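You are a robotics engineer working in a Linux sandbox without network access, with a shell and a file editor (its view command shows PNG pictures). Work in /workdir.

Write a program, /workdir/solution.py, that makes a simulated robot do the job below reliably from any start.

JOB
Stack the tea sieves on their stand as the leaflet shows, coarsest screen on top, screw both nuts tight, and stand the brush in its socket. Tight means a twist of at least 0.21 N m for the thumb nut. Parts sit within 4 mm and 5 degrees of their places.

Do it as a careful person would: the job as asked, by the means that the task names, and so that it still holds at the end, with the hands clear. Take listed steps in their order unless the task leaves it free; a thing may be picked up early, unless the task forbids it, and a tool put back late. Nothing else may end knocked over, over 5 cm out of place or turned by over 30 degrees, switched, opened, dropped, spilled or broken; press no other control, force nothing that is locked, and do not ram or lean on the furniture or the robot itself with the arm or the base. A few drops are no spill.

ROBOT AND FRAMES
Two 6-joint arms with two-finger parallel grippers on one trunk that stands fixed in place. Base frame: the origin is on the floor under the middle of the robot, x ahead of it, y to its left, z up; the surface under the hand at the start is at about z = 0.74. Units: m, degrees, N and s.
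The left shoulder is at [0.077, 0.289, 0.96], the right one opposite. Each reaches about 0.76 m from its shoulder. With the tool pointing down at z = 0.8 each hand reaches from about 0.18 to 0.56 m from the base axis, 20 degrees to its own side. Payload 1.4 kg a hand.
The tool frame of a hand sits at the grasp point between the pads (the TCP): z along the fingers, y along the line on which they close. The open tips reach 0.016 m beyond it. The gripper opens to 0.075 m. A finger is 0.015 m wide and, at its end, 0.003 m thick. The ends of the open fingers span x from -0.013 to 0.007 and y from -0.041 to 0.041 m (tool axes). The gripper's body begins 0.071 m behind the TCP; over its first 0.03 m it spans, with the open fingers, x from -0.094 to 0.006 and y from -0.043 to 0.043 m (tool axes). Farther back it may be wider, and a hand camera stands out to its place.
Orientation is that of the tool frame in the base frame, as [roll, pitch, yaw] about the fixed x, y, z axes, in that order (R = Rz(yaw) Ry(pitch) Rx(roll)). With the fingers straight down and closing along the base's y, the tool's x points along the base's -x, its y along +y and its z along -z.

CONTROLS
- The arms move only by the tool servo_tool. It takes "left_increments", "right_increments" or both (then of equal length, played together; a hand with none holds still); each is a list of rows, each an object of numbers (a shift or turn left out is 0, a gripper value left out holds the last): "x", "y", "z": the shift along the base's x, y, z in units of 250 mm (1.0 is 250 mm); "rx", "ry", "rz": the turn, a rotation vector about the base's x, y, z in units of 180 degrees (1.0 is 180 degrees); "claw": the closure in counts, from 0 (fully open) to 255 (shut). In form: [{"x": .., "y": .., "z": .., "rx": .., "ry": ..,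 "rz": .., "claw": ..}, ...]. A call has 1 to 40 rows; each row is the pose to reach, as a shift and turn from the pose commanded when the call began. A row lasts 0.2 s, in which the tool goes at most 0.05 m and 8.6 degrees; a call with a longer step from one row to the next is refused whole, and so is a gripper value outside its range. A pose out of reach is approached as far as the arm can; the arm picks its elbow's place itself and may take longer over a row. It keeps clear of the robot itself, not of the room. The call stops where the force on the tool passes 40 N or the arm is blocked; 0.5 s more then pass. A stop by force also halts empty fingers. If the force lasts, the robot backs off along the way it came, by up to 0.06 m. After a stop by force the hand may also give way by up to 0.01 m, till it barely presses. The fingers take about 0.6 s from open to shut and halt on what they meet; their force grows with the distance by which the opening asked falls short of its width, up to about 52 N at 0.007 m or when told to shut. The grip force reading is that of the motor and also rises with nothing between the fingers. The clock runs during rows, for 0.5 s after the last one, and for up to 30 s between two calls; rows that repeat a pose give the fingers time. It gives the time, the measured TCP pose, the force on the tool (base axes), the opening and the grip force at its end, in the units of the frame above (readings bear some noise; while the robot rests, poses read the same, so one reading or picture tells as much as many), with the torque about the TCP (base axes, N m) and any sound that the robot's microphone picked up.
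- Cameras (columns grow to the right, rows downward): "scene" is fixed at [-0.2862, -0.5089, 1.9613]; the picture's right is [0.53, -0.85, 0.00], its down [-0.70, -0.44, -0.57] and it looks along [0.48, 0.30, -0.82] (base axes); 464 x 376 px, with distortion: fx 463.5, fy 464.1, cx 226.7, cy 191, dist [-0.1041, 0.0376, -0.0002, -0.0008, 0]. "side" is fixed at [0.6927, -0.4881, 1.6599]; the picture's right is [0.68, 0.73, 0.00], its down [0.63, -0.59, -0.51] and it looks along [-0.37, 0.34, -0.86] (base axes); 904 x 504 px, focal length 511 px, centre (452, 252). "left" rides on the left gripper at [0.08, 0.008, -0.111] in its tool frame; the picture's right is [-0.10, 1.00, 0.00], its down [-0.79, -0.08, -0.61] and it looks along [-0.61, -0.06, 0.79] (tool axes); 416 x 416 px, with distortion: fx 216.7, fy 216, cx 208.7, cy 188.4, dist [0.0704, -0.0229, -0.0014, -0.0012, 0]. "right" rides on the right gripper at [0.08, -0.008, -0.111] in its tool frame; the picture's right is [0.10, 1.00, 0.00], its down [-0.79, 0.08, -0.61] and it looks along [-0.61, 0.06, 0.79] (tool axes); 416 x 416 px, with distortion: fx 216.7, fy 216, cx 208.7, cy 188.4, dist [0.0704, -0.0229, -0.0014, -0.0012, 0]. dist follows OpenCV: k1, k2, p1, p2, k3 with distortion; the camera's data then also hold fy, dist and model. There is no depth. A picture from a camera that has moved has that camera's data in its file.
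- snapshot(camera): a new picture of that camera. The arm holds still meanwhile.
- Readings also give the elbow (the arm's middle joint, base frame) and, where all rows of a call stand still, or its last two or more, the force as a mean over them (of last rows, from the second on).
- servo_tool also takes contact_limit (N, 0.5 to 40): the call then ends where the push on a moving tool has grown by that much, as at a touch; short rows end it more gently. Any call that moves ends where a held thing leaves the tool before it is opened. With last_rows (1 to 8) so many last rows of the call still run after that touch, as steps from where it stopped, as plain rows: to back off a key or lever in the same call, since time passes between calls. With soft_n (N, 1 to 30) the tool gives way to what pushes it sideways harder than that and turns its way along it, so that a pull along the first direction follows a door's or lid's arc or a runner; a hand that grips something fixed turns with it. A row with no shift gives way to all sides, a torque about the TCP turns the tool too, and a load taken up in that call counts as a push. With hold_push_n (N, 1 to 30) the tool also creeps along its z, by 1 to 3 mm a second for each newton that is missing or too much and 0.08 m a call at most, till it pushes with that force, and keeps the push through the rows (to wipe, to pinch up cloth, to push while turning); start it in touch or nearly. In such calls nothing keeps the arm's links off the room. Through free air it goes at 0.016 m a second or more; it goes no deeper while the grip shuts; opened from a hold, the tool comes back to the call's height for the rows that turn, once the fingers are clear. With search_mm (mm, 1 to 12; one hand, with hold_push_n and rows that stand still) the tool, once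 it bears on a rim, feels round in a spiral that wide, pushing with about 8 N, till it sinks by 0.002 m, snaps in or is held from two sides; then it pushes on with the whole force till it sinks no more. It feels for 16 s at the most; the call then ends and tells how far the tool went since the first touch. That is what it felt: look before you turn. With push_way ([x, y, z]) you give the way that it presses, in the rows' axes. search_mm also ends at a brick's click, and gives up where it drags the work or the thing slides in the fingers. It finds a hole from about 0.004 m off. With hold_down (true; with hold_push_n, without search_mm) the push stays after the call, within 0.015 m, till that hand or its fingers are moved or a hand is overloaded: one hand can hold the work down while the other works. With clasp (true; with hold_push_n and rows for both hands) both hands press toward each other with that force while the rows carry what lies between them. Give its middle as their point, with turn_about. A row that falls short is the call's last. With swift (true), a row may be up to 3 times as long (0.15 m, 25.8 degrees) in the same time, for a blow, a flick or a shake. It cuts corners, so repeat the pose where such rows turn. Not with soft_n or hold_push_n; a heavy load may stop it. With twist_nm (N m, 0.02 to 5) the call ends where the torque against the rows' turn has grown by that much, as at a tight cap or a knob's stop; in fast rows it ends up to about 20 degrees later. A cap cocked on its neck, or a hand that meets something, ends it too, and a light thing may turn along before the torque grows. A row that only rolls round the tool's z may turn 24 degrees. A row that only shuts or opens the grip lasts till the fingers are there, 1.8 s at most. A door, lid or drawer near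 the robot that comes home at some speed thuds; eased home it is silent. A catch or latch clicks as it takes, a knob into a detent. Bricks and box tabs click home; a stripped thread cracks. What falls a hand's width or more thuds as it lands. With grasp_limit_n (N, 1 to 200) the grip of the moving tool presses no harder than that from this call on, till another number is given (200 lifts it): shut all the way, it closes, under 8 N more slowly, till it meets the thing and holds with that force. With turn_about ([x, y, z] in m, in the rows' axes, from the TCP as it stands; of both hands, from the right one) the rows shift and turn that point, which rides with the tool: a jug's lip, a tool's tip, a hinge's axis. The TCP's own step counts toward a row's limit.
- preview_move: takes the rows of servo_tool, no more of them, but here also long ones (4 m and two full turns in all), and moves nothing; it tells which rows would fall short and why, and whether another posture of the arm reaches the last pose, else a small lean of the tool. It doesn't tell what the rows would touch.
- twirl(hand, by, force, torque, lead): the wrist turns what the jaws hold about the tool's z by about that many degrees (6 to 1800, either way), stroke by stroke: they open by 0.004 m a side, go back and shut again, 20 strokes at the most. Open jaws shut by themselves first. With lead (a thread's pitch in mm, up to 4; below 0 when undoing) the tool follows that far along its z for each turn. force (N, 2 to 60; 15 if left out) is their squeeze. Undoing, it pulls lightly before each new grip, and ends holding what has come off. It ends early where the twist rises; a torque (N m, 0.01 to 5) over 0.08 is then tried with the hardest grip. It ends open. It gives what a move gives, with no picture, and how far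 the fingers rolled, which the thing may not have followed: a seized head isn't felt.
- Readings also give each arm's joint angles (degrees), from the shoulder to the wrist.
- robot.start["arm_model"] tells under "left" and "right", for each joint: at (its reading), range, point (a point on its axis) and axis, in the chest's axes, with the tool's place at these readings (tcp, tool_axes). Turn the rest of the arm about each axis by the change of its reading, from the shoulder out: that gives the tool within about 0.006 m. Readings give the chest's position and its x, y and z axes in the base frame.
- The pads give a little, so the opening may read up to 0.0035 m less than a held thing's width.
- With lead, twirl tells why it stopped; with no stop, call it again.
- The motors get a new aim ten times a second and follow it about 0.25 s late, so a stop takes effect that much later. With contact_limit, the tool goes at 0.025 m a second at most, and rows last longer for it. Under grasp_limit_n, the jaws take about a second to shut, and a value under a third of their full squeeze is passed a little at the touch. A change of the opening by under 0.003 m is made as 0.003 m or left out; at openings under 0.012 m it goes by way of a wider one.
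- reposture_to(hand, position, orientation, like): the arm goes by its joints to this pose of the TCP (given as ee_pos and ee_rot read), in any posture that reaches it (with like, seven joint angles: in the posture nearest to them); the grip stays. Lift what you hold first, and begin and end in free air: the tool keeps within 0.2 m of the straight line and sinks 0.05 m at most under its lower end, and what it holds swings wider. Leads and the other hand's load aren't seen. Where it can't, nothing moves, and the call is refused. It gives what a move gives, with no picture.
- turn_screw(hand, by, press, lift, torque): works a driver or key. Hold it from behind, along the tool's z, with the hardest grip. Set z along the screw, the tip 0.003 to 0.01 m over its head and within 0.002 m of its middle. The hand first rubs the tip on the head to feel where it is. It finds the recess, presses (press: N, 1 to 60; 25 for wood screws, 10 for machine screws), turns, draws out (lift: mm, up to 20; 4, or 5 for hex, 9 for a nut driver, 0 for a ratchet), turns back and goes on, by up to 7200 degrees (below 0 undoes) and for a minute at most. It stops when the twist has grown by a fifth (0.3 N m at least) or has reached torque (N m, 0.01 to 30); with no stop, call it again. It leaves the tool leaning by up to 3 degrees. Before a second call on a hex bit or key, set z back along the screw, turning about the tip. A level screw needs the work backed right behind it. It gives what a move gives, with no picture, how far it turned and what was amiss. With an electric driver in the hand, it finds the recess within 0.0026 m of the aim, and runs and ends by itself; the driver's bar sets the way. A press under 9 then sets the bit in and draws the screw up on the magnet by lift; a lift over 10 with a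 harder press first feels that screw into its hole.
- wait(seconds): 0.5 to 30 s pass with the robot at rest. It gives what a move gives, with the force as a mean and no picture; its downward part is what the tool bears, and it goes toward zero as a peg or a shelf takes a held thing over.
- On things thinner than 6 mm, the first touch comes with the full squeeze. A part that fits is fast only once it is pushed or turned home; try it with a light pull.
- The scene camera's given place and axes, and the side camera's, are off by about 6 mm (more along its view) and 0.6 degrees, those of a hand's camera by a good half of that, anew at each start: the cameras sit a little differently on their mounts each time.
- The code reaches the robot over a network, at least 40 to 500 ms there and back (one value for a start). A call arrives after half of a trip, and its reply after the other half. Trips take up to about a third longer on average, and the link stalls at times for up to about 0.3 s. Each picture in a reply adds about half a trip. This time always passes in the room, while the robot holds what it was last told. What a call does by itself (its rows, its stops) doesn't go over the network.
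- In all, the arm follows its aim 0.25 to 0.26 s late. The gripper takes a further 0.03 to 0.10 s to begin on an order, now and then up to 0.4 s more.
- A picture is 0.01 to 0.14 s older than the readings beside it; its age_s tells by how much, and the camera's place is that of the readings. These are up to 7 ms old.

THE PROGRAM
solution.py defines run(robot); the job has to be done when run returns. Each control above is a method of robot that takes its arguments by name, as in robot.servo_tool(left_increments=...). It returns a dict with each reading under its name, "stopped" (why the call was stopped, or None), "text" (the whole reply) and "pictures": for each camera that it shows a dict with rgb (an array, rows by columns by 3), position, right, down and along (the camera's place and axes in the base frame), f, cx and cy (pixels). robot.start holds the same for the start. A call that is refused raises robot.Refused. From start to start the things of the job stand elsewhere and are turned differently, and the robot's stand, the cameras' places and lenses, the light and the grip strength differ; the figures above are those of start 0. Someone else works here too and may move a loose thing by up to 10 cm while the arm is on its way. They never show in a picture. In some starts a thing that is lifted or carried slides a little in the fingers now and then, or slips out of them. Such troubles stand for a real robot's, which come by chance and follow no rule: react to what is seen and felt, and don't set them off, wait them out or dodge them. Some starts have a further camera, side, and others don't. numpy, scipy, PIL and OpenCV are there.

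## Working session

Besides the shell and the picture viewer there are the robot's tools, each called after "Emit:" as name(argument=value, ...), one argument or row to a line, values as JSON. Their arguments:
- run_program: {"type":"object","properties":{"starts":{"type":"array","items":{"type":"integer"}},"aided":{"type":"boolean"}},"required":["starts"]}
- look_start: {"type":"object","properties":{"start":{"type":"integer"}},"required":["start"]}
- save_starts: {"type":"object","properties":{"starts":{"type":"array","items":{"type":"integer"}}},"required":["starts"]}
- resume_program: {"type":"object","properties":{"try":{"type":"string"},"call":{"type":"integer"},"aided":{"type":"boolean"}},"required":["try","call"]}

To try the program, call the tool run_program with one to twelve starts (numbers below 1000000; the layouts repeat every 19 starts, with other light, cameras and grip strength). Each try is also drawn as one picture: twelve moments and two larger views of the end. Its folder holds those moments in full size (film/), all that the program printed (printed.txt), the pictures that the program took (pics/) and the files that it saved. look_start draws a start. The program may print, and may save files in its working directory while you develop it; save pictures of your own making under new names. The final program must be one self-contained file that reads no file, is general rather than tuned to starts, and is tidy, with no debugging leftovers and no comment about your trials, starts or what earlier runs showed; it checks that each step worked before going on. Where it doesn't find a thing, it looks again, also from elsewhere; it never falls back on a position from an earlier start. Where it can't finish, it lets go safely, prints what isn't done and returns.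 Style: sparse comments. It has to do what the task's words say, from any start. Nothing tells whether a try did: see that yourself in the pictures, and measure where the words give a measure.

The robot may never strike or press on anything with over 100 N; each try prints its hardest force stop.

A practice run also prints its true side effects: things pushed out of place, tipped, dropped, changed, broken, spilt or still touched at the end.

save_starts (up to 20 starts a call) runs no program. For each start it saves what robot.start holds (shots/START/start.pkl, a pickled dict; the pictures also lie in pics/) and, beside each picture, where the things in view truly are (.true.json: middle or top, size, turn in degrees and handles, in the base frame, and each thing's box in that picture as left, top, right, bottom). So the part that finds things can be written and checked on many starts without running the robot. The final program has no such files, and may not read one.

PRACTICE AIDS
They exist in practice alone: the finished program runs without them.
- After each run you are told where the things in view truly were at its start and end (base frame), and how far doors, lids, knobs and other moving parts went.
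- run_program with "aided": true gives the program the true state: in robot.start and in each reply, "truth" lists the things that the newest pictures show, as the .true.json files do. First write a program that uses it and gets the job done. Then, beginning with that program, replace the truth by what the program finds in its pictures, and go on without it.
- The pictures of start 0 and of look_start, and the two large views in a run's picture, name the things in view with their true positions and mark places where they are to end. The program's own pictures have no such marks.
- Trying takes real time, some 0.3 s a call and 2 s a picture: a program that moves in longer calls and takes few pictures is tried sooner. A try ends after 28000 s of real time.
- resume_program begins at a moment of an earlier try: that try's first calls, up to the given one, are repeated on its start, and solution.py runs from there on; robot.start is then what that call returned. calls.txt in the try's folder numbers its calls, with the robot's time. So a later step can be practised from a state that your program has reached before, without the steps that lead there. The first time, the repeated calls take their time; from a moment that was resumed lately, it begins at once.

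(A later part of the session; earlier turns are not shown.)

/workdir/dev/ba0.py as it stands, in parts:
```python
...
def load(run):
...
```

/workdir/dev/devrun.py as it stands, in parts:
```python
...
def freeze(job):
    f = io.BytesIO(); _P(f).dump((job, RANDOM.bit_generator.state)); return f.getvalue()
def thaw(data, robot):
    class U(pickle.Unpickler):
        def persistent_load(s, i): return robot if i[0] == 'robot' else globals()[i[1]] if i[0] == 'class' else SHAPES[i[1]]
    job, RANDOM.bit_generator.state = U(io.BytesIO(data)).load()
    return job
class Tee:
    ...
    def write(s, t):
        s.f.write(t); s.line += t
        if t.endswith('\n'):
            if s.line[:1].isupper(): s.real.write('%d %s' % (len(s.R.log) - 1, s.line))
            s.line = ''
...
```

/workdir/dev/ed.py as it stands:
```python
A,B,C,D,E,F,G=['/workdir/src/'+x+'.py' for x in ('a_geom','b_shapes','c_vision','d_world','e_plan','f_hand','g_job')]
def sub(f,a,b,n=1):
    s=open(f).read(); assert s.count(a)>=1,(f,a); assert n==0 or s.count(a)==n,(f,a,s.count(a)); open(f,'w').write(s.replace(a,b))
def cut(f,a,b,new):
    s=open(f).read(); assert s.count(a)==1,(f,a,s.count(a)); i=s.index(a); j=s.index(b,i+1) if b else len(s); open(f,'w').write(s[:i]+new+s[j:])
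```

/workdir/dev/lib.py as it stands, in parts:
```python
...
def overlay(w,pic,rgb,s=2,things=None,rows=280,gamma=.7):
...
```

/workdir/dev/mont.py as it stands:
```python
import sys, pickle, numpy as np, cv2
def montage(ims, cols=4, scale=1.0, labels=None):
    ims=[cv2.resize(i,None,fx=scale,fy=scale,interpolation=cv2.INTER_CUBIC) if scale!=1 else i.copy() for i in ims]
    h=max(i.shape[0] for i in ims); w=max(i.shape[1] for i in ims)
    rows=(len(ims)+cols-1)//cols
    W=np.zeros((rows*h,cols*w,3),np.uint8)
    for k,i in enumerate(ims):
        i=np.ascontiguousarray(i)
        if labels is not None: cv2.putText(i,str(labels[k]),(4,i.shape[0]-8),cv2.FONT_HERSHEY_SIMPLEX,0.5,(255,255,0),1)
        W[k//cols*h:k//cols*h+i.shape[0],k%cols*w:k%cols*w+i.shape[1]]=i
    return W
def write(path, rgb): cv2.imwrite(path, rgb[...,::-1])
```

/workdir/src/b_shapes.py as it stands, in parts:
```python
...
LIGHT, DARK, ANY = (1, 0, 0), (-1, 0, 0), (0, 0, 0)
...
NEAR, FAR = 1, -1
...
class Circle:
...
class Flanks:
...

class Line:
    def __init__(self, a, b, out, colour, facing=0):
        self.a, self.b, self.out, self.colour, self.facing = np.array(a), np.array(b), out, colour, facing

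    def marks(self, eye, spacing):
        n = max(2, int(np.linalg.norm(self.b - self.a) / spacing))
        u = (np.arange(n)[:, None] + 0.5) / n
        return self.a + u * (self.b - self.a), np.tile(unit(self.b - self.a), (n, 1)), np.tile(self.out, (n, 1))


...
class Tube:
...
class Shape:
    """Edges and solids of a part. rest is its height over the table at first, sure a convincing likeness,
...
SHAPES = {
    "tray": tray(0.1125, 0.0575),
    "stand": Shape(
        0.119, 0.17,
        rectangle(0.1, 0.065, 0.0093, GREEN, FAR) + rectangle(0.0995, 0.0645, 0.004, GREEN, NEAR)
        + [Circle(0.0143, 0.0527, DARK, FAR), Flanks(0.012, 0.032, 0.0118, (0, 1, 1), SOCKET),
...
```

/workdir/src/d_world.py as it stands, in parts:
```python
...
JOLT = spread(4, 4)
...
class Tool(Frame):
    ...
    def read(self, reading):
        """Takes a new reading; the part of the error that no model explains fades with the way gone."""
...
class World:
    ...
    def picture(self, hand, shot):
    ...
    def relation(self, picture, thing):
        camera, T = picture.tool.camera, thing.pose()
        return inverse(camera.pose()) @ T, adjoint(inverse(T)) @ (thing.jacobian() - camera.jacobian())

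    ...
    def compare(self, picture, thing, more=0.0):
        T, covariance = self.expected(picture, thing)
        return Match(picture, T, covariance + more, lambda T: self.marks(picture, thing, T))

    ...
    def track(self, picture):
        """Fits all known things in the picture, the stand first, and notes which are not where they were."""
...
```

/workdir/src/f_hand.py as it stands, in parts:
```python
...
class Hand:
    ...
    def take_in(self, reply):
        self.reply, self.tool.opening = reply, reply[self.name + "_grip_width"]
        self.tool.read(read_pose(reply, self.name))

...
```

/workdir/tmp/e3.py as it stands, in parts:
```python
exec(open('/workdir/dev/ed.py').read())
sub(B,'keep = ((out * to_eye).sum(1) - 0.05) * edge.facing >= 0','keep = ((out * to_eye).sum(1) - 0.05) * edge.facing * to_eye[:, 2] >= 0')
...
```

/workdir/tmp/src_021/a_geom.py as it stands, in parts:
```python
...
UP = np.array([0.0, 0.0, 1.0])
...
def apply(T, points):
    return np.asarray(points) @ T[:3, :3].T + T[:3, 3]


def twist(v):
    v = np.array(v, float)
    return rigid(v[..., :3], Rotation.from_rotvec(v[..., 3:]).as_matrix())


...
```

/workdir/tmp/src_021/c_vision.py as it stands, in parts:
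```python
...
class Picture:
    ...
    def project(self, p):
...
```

View /workdir/tmp/a.png

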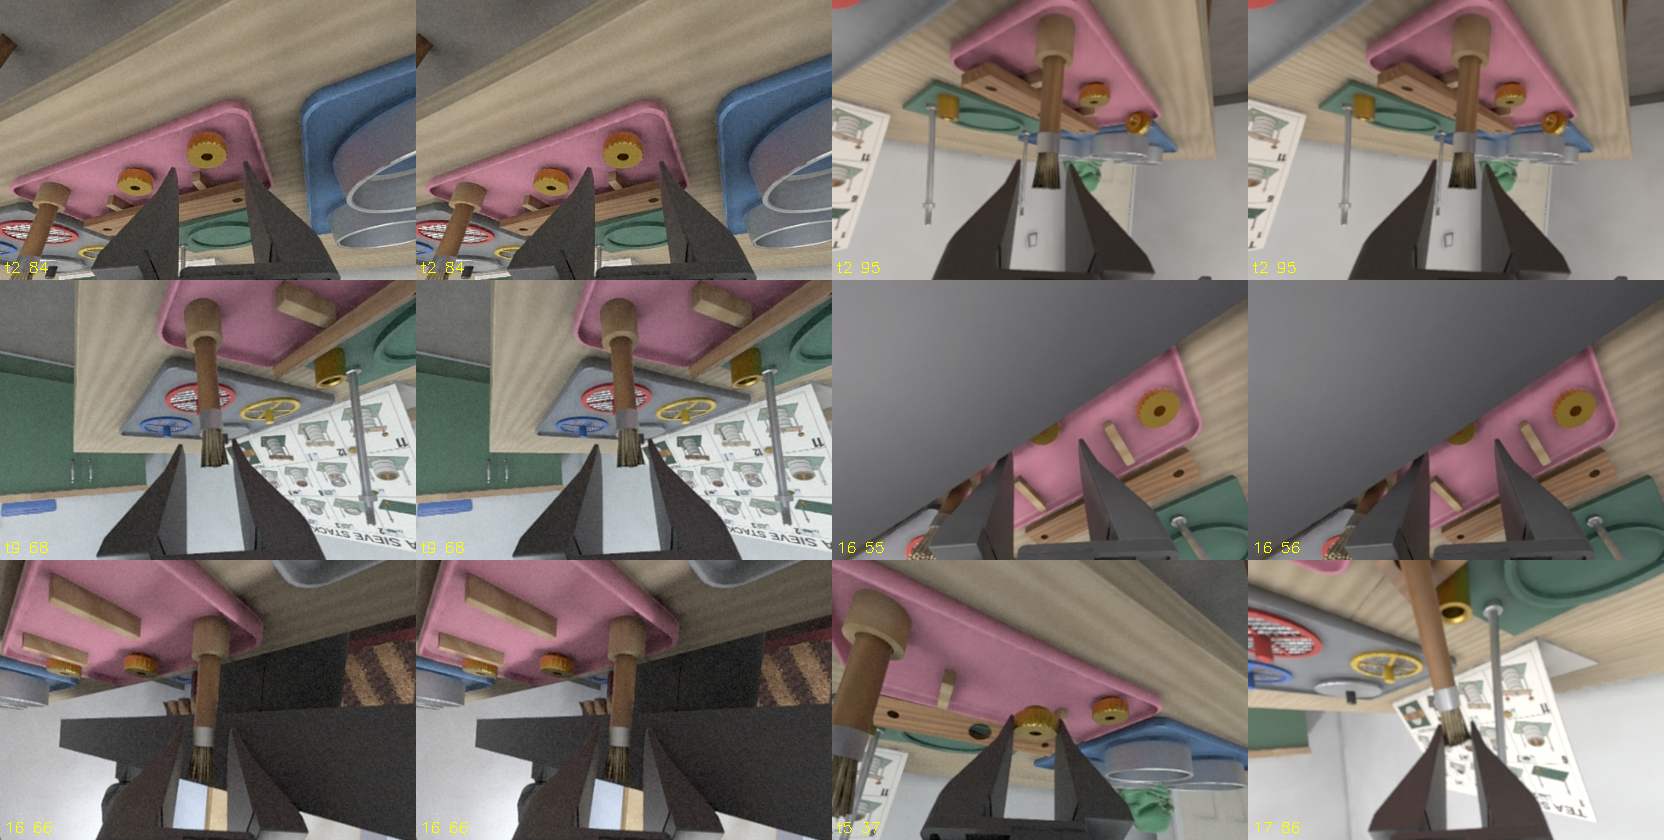

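```bash
cd /workdir && cat > dev/from.py <<'EOF'
"""from.py RUN MARK LAST: thaws a mark with the current src and tracks the later pictures."""
import sys
exec(open('/workdir/dev/lib.py').read()); exec(open('/workdir/dev/devrun.py').read())
class Replay: pass
IMS=[];LB=[]
for a in sys.argv[1:]:
    RUN,K,LAST=a.split(':'); K=int(K); LAST=int(LAST)
    LOG,MARKS=pickle.load(open(f'/workdir/runs/{RUN}/log.pkl','rb'))
    job=thaw(MARKS[K],Replay())
    if isinstance(job,tuple): job=job[0]
    w=job.world; w.slack=0
    for k in range(K+1,LAST+1):
        name,kw,r=LOG[k]
        if name!='snapshot':
            for h in job.hands: h.take_in(r)
            continue
        shot=r['pictures'][kw['camera']]; pic=w.picture(kw['camera'],shot); w.track(pic)
        print(RUN,'@',k,' '.join(f'{t.name}:{t.match.quality:.2f}/{t.match.likeness:.2f}/{t.match.surprise:.0f}/{t.match.count}{"" if t.seen else "!"}' for t in w.things if t.match and t.match.count))
        if k>=LAST-1: im=overlay(w,pic,shot['rgb'],1.3,rows=262)
    IMS.append(im); LB.append(k)
write('/workdir/tmp/a.png',montage(IMS,3,1,LB))
EOF
OMP_NUM_THREADS=1 python3 dev/from.py 022_start9:61:69 022_start2:78:95 022_start16:51:66
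```

```text
022_start9 @ 62 stand:0.69/0.26/6/277 ring:0.87/0.66/2/67 ring:0.92/0.59/11/246 bar:0.44/0.07/5/68! nut:0.18/0.02/2/14! nut:1.00/0.39/10/40 tray:0.43/0.09/1/76!
022_start9 @ 65 stand:0.74/0.37/5/145 fine screen:0.90/0.46/4/68 medium screen:0.85/0.57/1/73 coarse screen:0.87/0.50/3/61 lid:0.69/0.25/0/26 brush:0.75/0.23/0/36 tray:0.78/0.26/15/106
022_start9 @ 67 stand:0.75/0.35/2/155 fine screen:0.95/0.50/1/69 medium screen:0.99/0.66/1/75 coarse screen:0.97/0.55/1/65 lid:0.82/0.37/1/17 brush:0.39/0.14/4/31! tray:0.78/0.35/0/98
022_start9 @ 68 stand:0.74/0.36/1/153 fine screen:0.94/0.50/0/69 medium screen:0.96/0.66/1/75 coarse screen:0.96/0.55/0/64 lid:0.82/0.39/1/17 brush:0.27/0.11/1/30! tray:0.85/0.35/3/98
022_start2 @ 79 stand:0.91/0.42/6/137 medium screen:1.00/0.70/0/67 coarse screen:0.94/0.71/0/17 lid:0.87/0.58/1/30 bar:0.19/0.10/13/136! nut:0.29/0.09/2/36! nut:0.86/0.54/0/39 brush:1.00/0.25/0/16 tray:0.90/0.36/1/142
022_start2 @ 82 stand:0.87/0.32/1/78 ring:0.98/0.66/6/80 ring:0.84/0.40/1/70 medium screen:0.89/0.66/0/19 coarse screen:0.90/0.63/2/48 bar:0.50/0.25/12/88! nut:0.98/0.55/1/48 brush:0.85/0.25/2/22 tray:0.71/0.30/6/132
022_start2 @ 84 stand:0.75/0.33/0/62 ring:0.95/0.65/2/76 ring:0.83/0.37/0/72 medium screen:0.90/0.61/0/21 coarse screen:0.98/0.54/1/41 bar:0.56/0.30/11/78! nut:0.98/0.54/0/51 brush:0.96/0.29/0/22 tray:0.51/0.30/6/137!
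022_start2 @ 94 stand:0.68/0.34/4/240 ring:0.45/0.09/0/84! bar:0.38/0.13/5/74! nut:0.06/-0.02/0/36! brush:0.59/0.18/0/32! tray:0.21/0.21/2/133!
022_start2 @ 95 stand:0.70/0.35/0/236 ring:0.44/0.11/0/84! bar:0.33/0.10/5/65! nut:0.05/-0.01/0/36! brush:0.57/0.18/1/32! tray:0.26/0.20/1/133!
022_start16 @ 52 stand:0.97/0.33/0/71 pan:0.05/-0.04/0/24! ring:0.60/0.34/1/116! ring:0.94/0.51/0/43 ring:0.71/0.45/1/33 bar:0.21/0.06/22/122! nut:0.81/0.52/1/40 nut:0.89/0.48/1/36 tray:1.00/0.40/2/91
022_start16 @ 55 stand:0.85/0.35/1/87 fine screen:0.95/0.64/1/43 coarse screen:0.77/0.47/0/26 bar:0.30/0.10/4/56! nut:0.89/0.58/1/44 nut:0.38/0.15/1/46! brush:0.58/0.27/0/10! tray:0.65/0.20/1/90
022_start16 @ 56 stand:0.86/0.34/0/86 fine screen:0.95/0.62/0/43 coarse screen:0.77/0.48/0/26 bar:0.32/0.13/5/51! nut:0.89/0.56/0/44 nut:0.37/0.15/1/46! brush:0.55/0.25/0/10! tray:0.65/0.19/0/90
022_start16 @ 59 fine screen:0.83/0.37/1/59 coarse screen:0.95/0.54/3/85 lid:1.00/0.64/0/12 bar:0.35/0.18/3/90! nut:0.49/0.22/1/52! brush:0.86/0.22/0/26 tray:0.81/0.23/3/175
022_start16 @ 63 ring:0.49/0.18/1/46! nut:0.81/0.37/4/31 nut:0.76/0.25/1/41 brush:0.68/0.24/0/32 tray:0.81/0.32/9/113
022_start16 @ 65 ring:0.72/0.31/0/40 nut:0.89/0.35/0/28 nut:0.86/0.27/0/42 brush:0.42/0.18/0/38! tray:0.72/0.22/1/133
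022_start16 @ 66 ring:0.71/0.30/0/41 nut:0.88/0.35/0/28 nut:0.83/0.29/0/42 brush:0.70/0.21/0/39 tray:0.73/0.23/0/131
```

View /workdir/tmp/a.png

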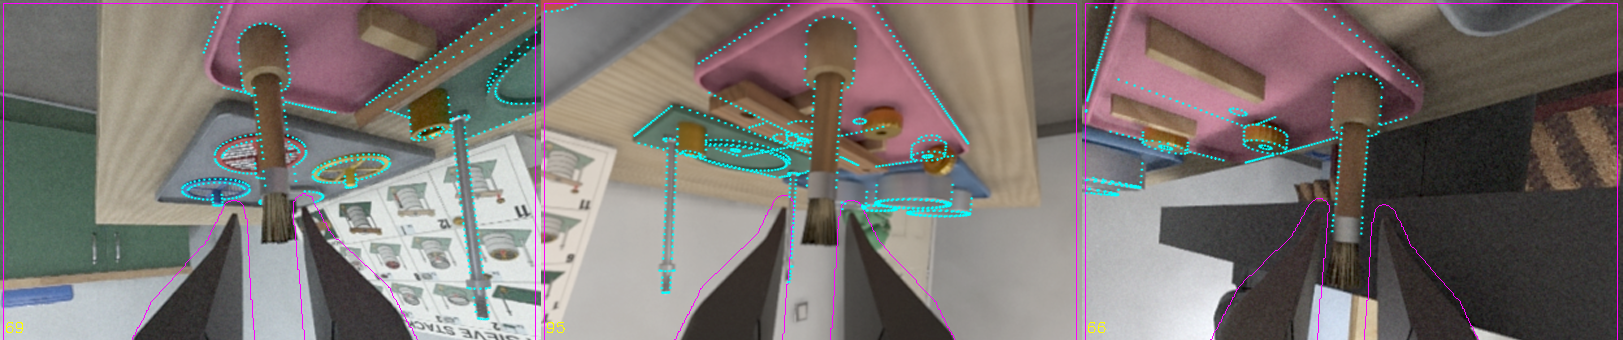

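```bash
cd /workdir && cat > dev/b1.py <<'EOF'
"""Collects pictures of the brush step with the world before each: tmp/brushpics.pkl"""
exec(open('/workdir/dev/lib.py').read()); exec(open('/workdir/dev/devrun.py').read())
class Replay: pass
out=[]
def grab(RUN,K,LAST=None):
    LOG,MARKS=pickle.load(open(f'/workdir/runs/{RUN}/log.pkl','rb'))
    if K is None: K=max(MARKS)
    job=thaw(MARKS[K],Replay())
    if isinstance(job,tuple): job=job[0]
    w=job.world; w.slack=0; brush=w.parts[-1]
    for k in range(K+1,(LAST or len(LOG)-1)+1):
        name,kw,r=LOG[k]
        if name!='snapshot':
            if LAST is None and kw.get('grasp_limit_n')==35: break
            for h in job.hands: h.take_in(r)
            continue
        shot=r['pictures'][kw['camera']]; pic=w.picture(kw['camera'],shot)
        data=freeze(job); w.track(pic)
        if brush.match and brush.match.count>15: out.append((RUN,k,kw['camera'],shot,data))
for a in (('022_start9',61,68),('022_start2',78,95),('022_start16',51,66)): grab(*a)
for s in (44,45,46,57,58,59,60,61,62,63,64): grab(f'021_start{s}',None)
pickle.dump(out,open('/workdir/tmp/brushpics.pkl','wb')); print(len(out))
EOF
OMP_NUM_THREADS=1 python3 dev/b1.py
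cat > dev/b2.py <<'EOF'
exec(open('/workdir/dev/lib.py').read()); exec(open('/workdir/dev/devrun.py').read())
class Replay: pass
if os.environ.get('X'): exec(os.environ['X'])
IMS=[];LB=[];Q=[]
for RUN,k,cam,shot,data in pickle.load(open('/workdir/tmp/brushpics.pkl','rb')):
    job=thaw(data,Replay()); w=job.world; brush=w.parts[-1]
    pic=w.picture(cam,shot); w.track(pic); m=brush.match
    if not m or not m.count: continue
    j=w.compare(pic,brush,JOLT)
    Q.append((m.quality,m.likeness,brush.seen))
    if os.environ.get('V'): print(RUN,k,'q %.2f l %.2f n %d %s'%(m.quality,m.likeness,m.count,brush.seen),'jolt %.2f %.2f'%(j.quality,j.likeness),np.round(j.twist[:3]*1e3,1),[round(m.hits[m.edges==e].mean(),2) for e in np.unique(m.edges)])
    if m.quality<float(os.environ.get('LIM',.7)):
        T=w.relation(pic,brush)[0]; c=pic.project(apply(T,UP*.055)).round().astype(int)
        im=overlay(w,pic,shot['rgb'],3,[brush],rows=416); x,y=np.clip(c,(40,85),(376,331))*3
        IMS.append(im[y-255:y+255,x-120:x+120]); LB.append(f'{RUN[-2:]} {k} {m.quality:.2f}')
Q=np.array(Q); print('n',len(Q),'quality',np.percentile(Q[:,0],[0,10,25,50]),'likeness',np.percentile(Q[:,1],[0,10,25,50]),'seen',Q[:,2].mean())
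if IMS: write('/workdir/tmp/a.png',montage(IMS[:14],7,1,LB[:14]))
EOF
OMP_NUM_THREADS=1 V=1 python3 dev/b2.py
```

```text
32
022_start9 65 q 0.75 l 0.23 n 36 True jolt 0.78 0.30 [ 2.2  0.9 -0. ] [np.float64(0.61), np.float64(0.75), np.float64(1.0)]
022_start9 67 q 0.39 l 0.14 n 31 False jolt 0.64 0.17 [ 3.3  1.9 14.3] [np.float64(0.73), np.float64(0.39), np.float64(0.0)]
022_start9 68 q 0.27 l 0.11 n 30 False jolt 0.44 0.13 [-0.9 -0.4  1.8] [np.float64(0.78), np.float64(0.1), np.float64(0.27)]
022_start2 79 q 1.00 l 0.25 n 16 True jolt 1.00 0.27 [ 0.8 -0.2 -0. ] [np.float64(1.0), np.float64(1.0), np.float64(1.0)]
022_start2 82 q 0.85 l 0.25 n 22 True jolt 0.82 0.24 [0.6 0.6 0. ] [np.float64(0.65), np.float64(0.83), np.float64(1.0)]
022_start2 84 q 0.96 l 0.29 n 22 True jolt 0.93 0.23 [ 1.3  1.  -0. ] [np.float64(1.0), np.float64(0.93), np.float64(1.0)]
022_start2 94 q 0.59 l 0.18 n 32 False jolt 0.51 0.16 [-0.3 -0.2  0. ] [np.float64(0.55), np.float64(0.48), np.float64(1.0)]
022_start2 95 q 0.57 l 0.18 n 32 False jolt 0.49 0.15 [-0.3 -0.5  0. ] [np.float64(0.56), np.float64(0.49), np.float64(0.83)]
022_start16 59 q 0.86 l 0.22 n 26 True jolt 0.82 0.21 [ 0.2 -0.4 -0. ] [np.float64(0.65), np.float64(0.99), np.float64(0.66)]
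022_start16 63 q 0.68 l 0.24 n 32 True jolt 0.77 0.26 [-0.6 -1.7 -0. ] [np.float64(0.45), np.float64(0.7), np.float64(0.83)]
022_start16 65 q 0.42 l 0.18 n 38 False jolt 0.68 0.19 [-1.9 -2.1 -0. ] [np.float64(0.5), np.float64(0.36), np.float64(0.5)]
022_start16 66 q 0.70 l 0.21 n 39 True jolt 0.73 0.21 [-3.  -2.9 -0. ] [np.float64(0.74), np.float64(0.76), np.float64(0.5)]
021_start44 456 q 0.99 l 0.34 n 32 True jolt 0.99 0.34 [-1.5 -0.4 -0. ] [np.float64(0.97), np.float64(0.99), np.float64(1.0)]
021_start44 458 q 0.97 l 0.31 n 38 True jolt 0.96 0.30 [-1.2 -0.2 -0. ] [np.float64(0.98), np.float64(1.0), np.float64(0.88)]
021_start45 432 q 0.94 l 0.25 n 32 True jolt 0.89 0.24 [-0.7  0.3 -0. ] [np.float64(0.84), np.float64(0.95), np.float64(1.0)]
021_start45 434 q 0.85 l 0.27 n 38 True jolt 0.84 0.28 [-0.6  0.1  0. ] [np.float64(0.67), np.float64(0.95), np.float64(0.75)]
021_start46 484 q 0.87 l 0.27 n 32 True jolt 0.70 0.22 [ 0.4 -0.6  0. ] [np.float64(0.49), np.float64(1.0), np.float64(0.83)]
021_start46 486 q 0.78 l 0.29 n 38 True jolt 0.90 0.32 [-2.8  1.8 -0.1] [np.float64(0.6), np.float64(0.9), np.float64(0.62)]
021_start57 420 q 0.93 l 0.26 n 32 True jolt 0.99 0.31 [ 1.4  0.3 -0. ] [np.float64(0.95), np.float64(1.0), np.float64(0.67)]
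021_start57 422 q 0.95 l 0.32 n 38 True jolt 0.95 0.32 [ 1.9  0.5 -0. ] [np.float64(0.9), np.float64(1.0), np.float64(0.88)]
021_start58 467 q 0.89 l 0.35 n 34 True jolt 0.96 0.33 [-0.6 -0.3 -0. ] [np.float64(1.0), np.float64(0.91), np.float64(0.75)]
021_start58 469 q 0.92 l 0.31 n 38 True jolt 0.88 0.30 [-0.1 -0.4  0. ] [np.float64(0.99), np.float64(0.99), np.float64(0.65)]
021_start59 423 q 0.90 l 0.26 n 32 True jolt 0.73 0.22 [-0.2  0.   0. ] [np.float64(0.72), np.float64(0.92), np.float64(1.0)]
021_start59 425 q 0.86 l 0.35 n 38 True jolt 0.92 0.36 [-0.5  0.6 -0. ] [np.float64(0.65), np.float64(0.97), np.float64(0.75)]
021_start61 423 q 0.96 l 0.38 n 34 True jolt 0.90 0.34 [-0.9 -0.3 -0. ] [np.float64(1.0), np.float64(0.98), np.float64(0.88)]
021_start61 425 q 0.89 l 0.22 n 38 True jolt 0.83 0.20 [-1.1 -0.1 -0. ] [np.float64(0.98), np.float64(0.98), np.float64(0.54)]
021_start62 485 q 0.75 l 0.22 n 34 True jolt 0.68 0.19 [-0.1  0.7 -0. ] [np.float64(0.73), np.float64(0.94), np.float64(0.31)]
021_start62 487 q 0.88 l 0.33 n 38 True jolt 0.80 0.30 [-0.5  1.4 -0. ] [np.float64(0.58), np.float64(0.95), np.float64(1.0)]
021_start63 431 q 0.99 l 0.36 n 34 True jolt 0.90 0.34 [0.8 0.1 0. ] [np.float64(1.0), np.float64(0.98), np.float64(1.0)]
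021_start63 433 q 0.91 l 0.29 n 38 True jolt 0.89 0.28 [1.  0.1 0. ] [np.float64(0.74), np.float64(0.94), np.float64(1.0)]
021_start64 469 q 0.93 l 0.29 n 32 True jolt 0.89 0.27 [ 0.4 -0.3  0. ] [np.float64(0.8), np.float64(0.95), np.float64(1.0)]
021_start64 471 q 0.91 l 0.34 n 38 True jolt 0.86 0.32 [ 0. -0.  0.] [np.float64(0.83), np.float64(0.94), np.float64(0.88)]
n 32 quality [0.27 0.57 0.75 0.89] likeness [0.11 0.18 0.22 0.26] seen 0.84375
```

View /workdir/tmp/a.png

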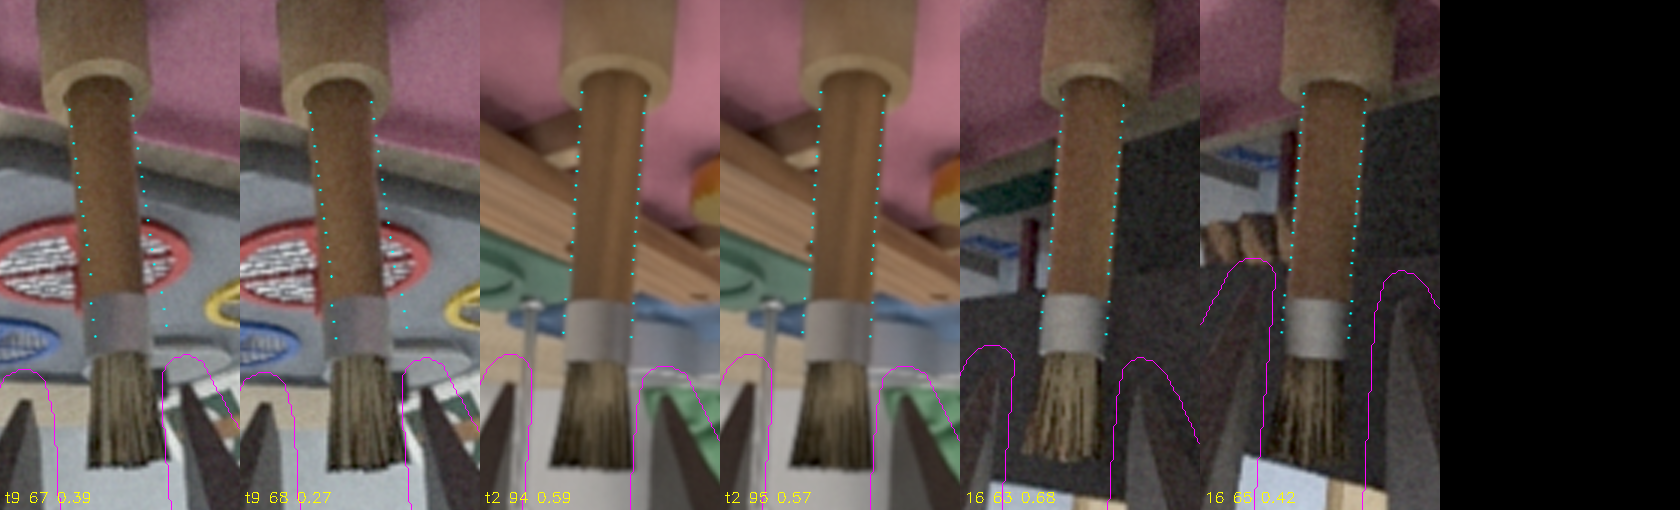

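```bash
cd /workdir && python3 - <<'EOF'
exec(open('/workdir/dev/ed.py').read())
sub(B,'''class Line:
''','''class Seam:
    """The near half of a change of colour round a shaft, with the outside below."""
    facing = 0

    def __init__(self, z, r, colour):
        self.z, self.r, self.colour = z, r, colour

    def marks(self, eye, spacing):
        a = np.arctan2(eye[1], eye[0]) + np.linspace(-0.9, 0.9, max(3, int(2 * self.r / spacing)))
        way = np.stack([np.cos(a), np.sin(a), 0 * a], -1)
        return self.r * way + self.z * UP, np.cross(UP, way), np.tile(-UP, (len(a), 1))


class Line:
''')
EOF
cat > tmp/bx.py <<'EOF'
def brushm(r,rf,c,z1=None,z2=None,zb=.064):
    e=[Flanks(0.002,0.03,r,c),Flanks(0.03,0.062,r,c),Circle(0.0005,r,c,NEAR),Flanks(0.065,0.076,rf,ANY)]
    if z1: e.append(Seam(z1,rf,(0.2,-0.4,-1)))
    if z2: e.append(Seam(z2,rf,(-0.7,0,0.7)))
    SHAPES['brush']=Shape(0.01,0.101,e,[Tube(0,0.075,0.0063),Tube(0.075,0.101,0.0075)],sure=0.25)
EOF
for a in ".0068,.0075,BROWN" ".0066,.0067,BROWN" ".0064,.0065,BROWN" ".0062,.0063,BROWN" ".0066,.0067,ANY" ".0064,.0065,ANY" ".0064,.0068,ANY" ".0064,.0065,ANY,.064" ".0064,.0065,ANY,.066" ".0064,.0065,ANY,.062"; do echo -n "$a: "; OMP_NUM_THREADS=1 X="exec(open('tmp/bx.py').read());brushm($a)" python3 dev/b2.py; done
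```

```text
.0068,.0075,BROWN: n 32 quality [0.24 0.42 0.78 0.91] likeness [0.07 0.18 0.23 0.28] seen 0.8125
.0066,.0067,BROWN: n 32 quality [0.28 0.62 0.69 0.81] likeness [0.08 0.21 0.23 0.28] seen 0.875
.0064,.0065,BROWN: n 32 quality [0.35 0.51 0.68 0.75] likeness [0.15 0.18 0.23 0.28] seen 0.8125
.0062,.0063,BROWN: n 32 quality [0.25 0.39 0.6  0.71] likeness [0.12 0.18 0.23 0.27] seen 0.75
.0066,.0067,ANY: n 32 quality [0.59 0.69 0.8  0.84] likeness [0.31 0.34 0.41 0.52] seen 0.96875
.0064,.0065,ANY: n 32 quality [0.4  0.62 0.76 0.79] likeness [0.26 0.33 0.41 0.49] seen 0.90625
.0064,.0068,ANY: n 32 quality [0.58 0.66 0.76 0.83] likeness [0.33 0.34 0.41 0.52] seen 0.9375
.0064,.0065,ANY,.064: n 32 quality [0.5  0.67 0.72 0.79] likeness [0.32 0.35 0.39 0.45] seen 0.90625
.0064,.0065,ANY,.066: n 32 quality [0.55 0.63 0.7  0.79] likeness [0.31 0.38 0.41 0.46] seen 0.9375
.0064,.0065,ANY,.062: n 32 quality [0.51 0.68 0.71 0.73] likeness [0.26 0.36 0.39 0.43] seen 0.9375
```

```bash
cd /workdir && for a in ".0068,.0070,ANY" ".0070,.0072,ANY" ".0068,.0073,ANY" ".0070,.0070,ANY" ".0068,.0070,ANY,.063" ".0068,.0070,ANY,.065" ".0068,.0070,ANY,.067" ".0068,.0070,ANY,.065,.075" ".0068,.0070,ANY,.065,.077" ".0068,.0070,ANY,.065,.079"; do echo -n "$a: "; OMP_NUM_THREADS=1 X="exec(open('tmp/bx.py').read());brushm($a)" python3 dev/b2.py; done;  OMP_NUM_THREADS=1 LIM=.9 X="exec(open('tmp/bx.py').read());brushm(.0068,.007,ANY,.065,.077)" python3 dev/b2.py
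```

```text
.0068,.0070,ANY: n 32 quality [0.72 0.78 0.87 0.94] likeness [0.32 0.39 0.42 0.52] seen 1.0
.0070,.0072,ANY: n 32 quality [0.76 0.8  0.88 0.97] likeness [0.3  0.36 0.4  0.51] seen 1.0
.0068,.0073,ANY: n 32 quality [0.37 0.74 0.9  0.97] likeness [0.13 0.34 0.41 0.51] seen 0.96875
.0070,.0070,ANY: n 32 quality [0.75 0.79 0.83 0.94] likeness [0.31 0.38 0.41 0.5 ] seen 1.0
.0068,.0070,ANY,.063: n 32 quality [0.66 0.69 0.78 0.85] likeness [0.26 0.32 0.36 0.43] seen 1.0
.0068,.0070,ANY,.065: n 32 quality [0.71 0.75 0.81 0.94] likeness [0.32 0.38 0.4  0.46] seen 1.0
.0068,.0070,ANY,.067: n 32 quality [0.66 0.72 0.8  0.87] likeness [0.3  0.35 0.38 0.44] seen 1.0
.0068,.0070,ANY,.065,.075: n 32 quality [0.65 0.69 0.78 0.86] likeness [0.32 0.33 0.36 0.39] seen 1.0
.0068,.0070,ANY,.065,.077: n 32 quality [0.68 0.74 0.84 0.91] likeness [0.35 0.37 0.39 0.45] seen 1.0
.0068,.0070,ANY,.065,.079: n 32 quality [0.65 0.71 0.79 0.85] likeness [0.33 0.34 0.38 0.43] seen 1.0
n 32 quality [0.68 0.74 0.84 0.91] likeness [0.35 0.37 0.39 0.45] seen 1.0
```

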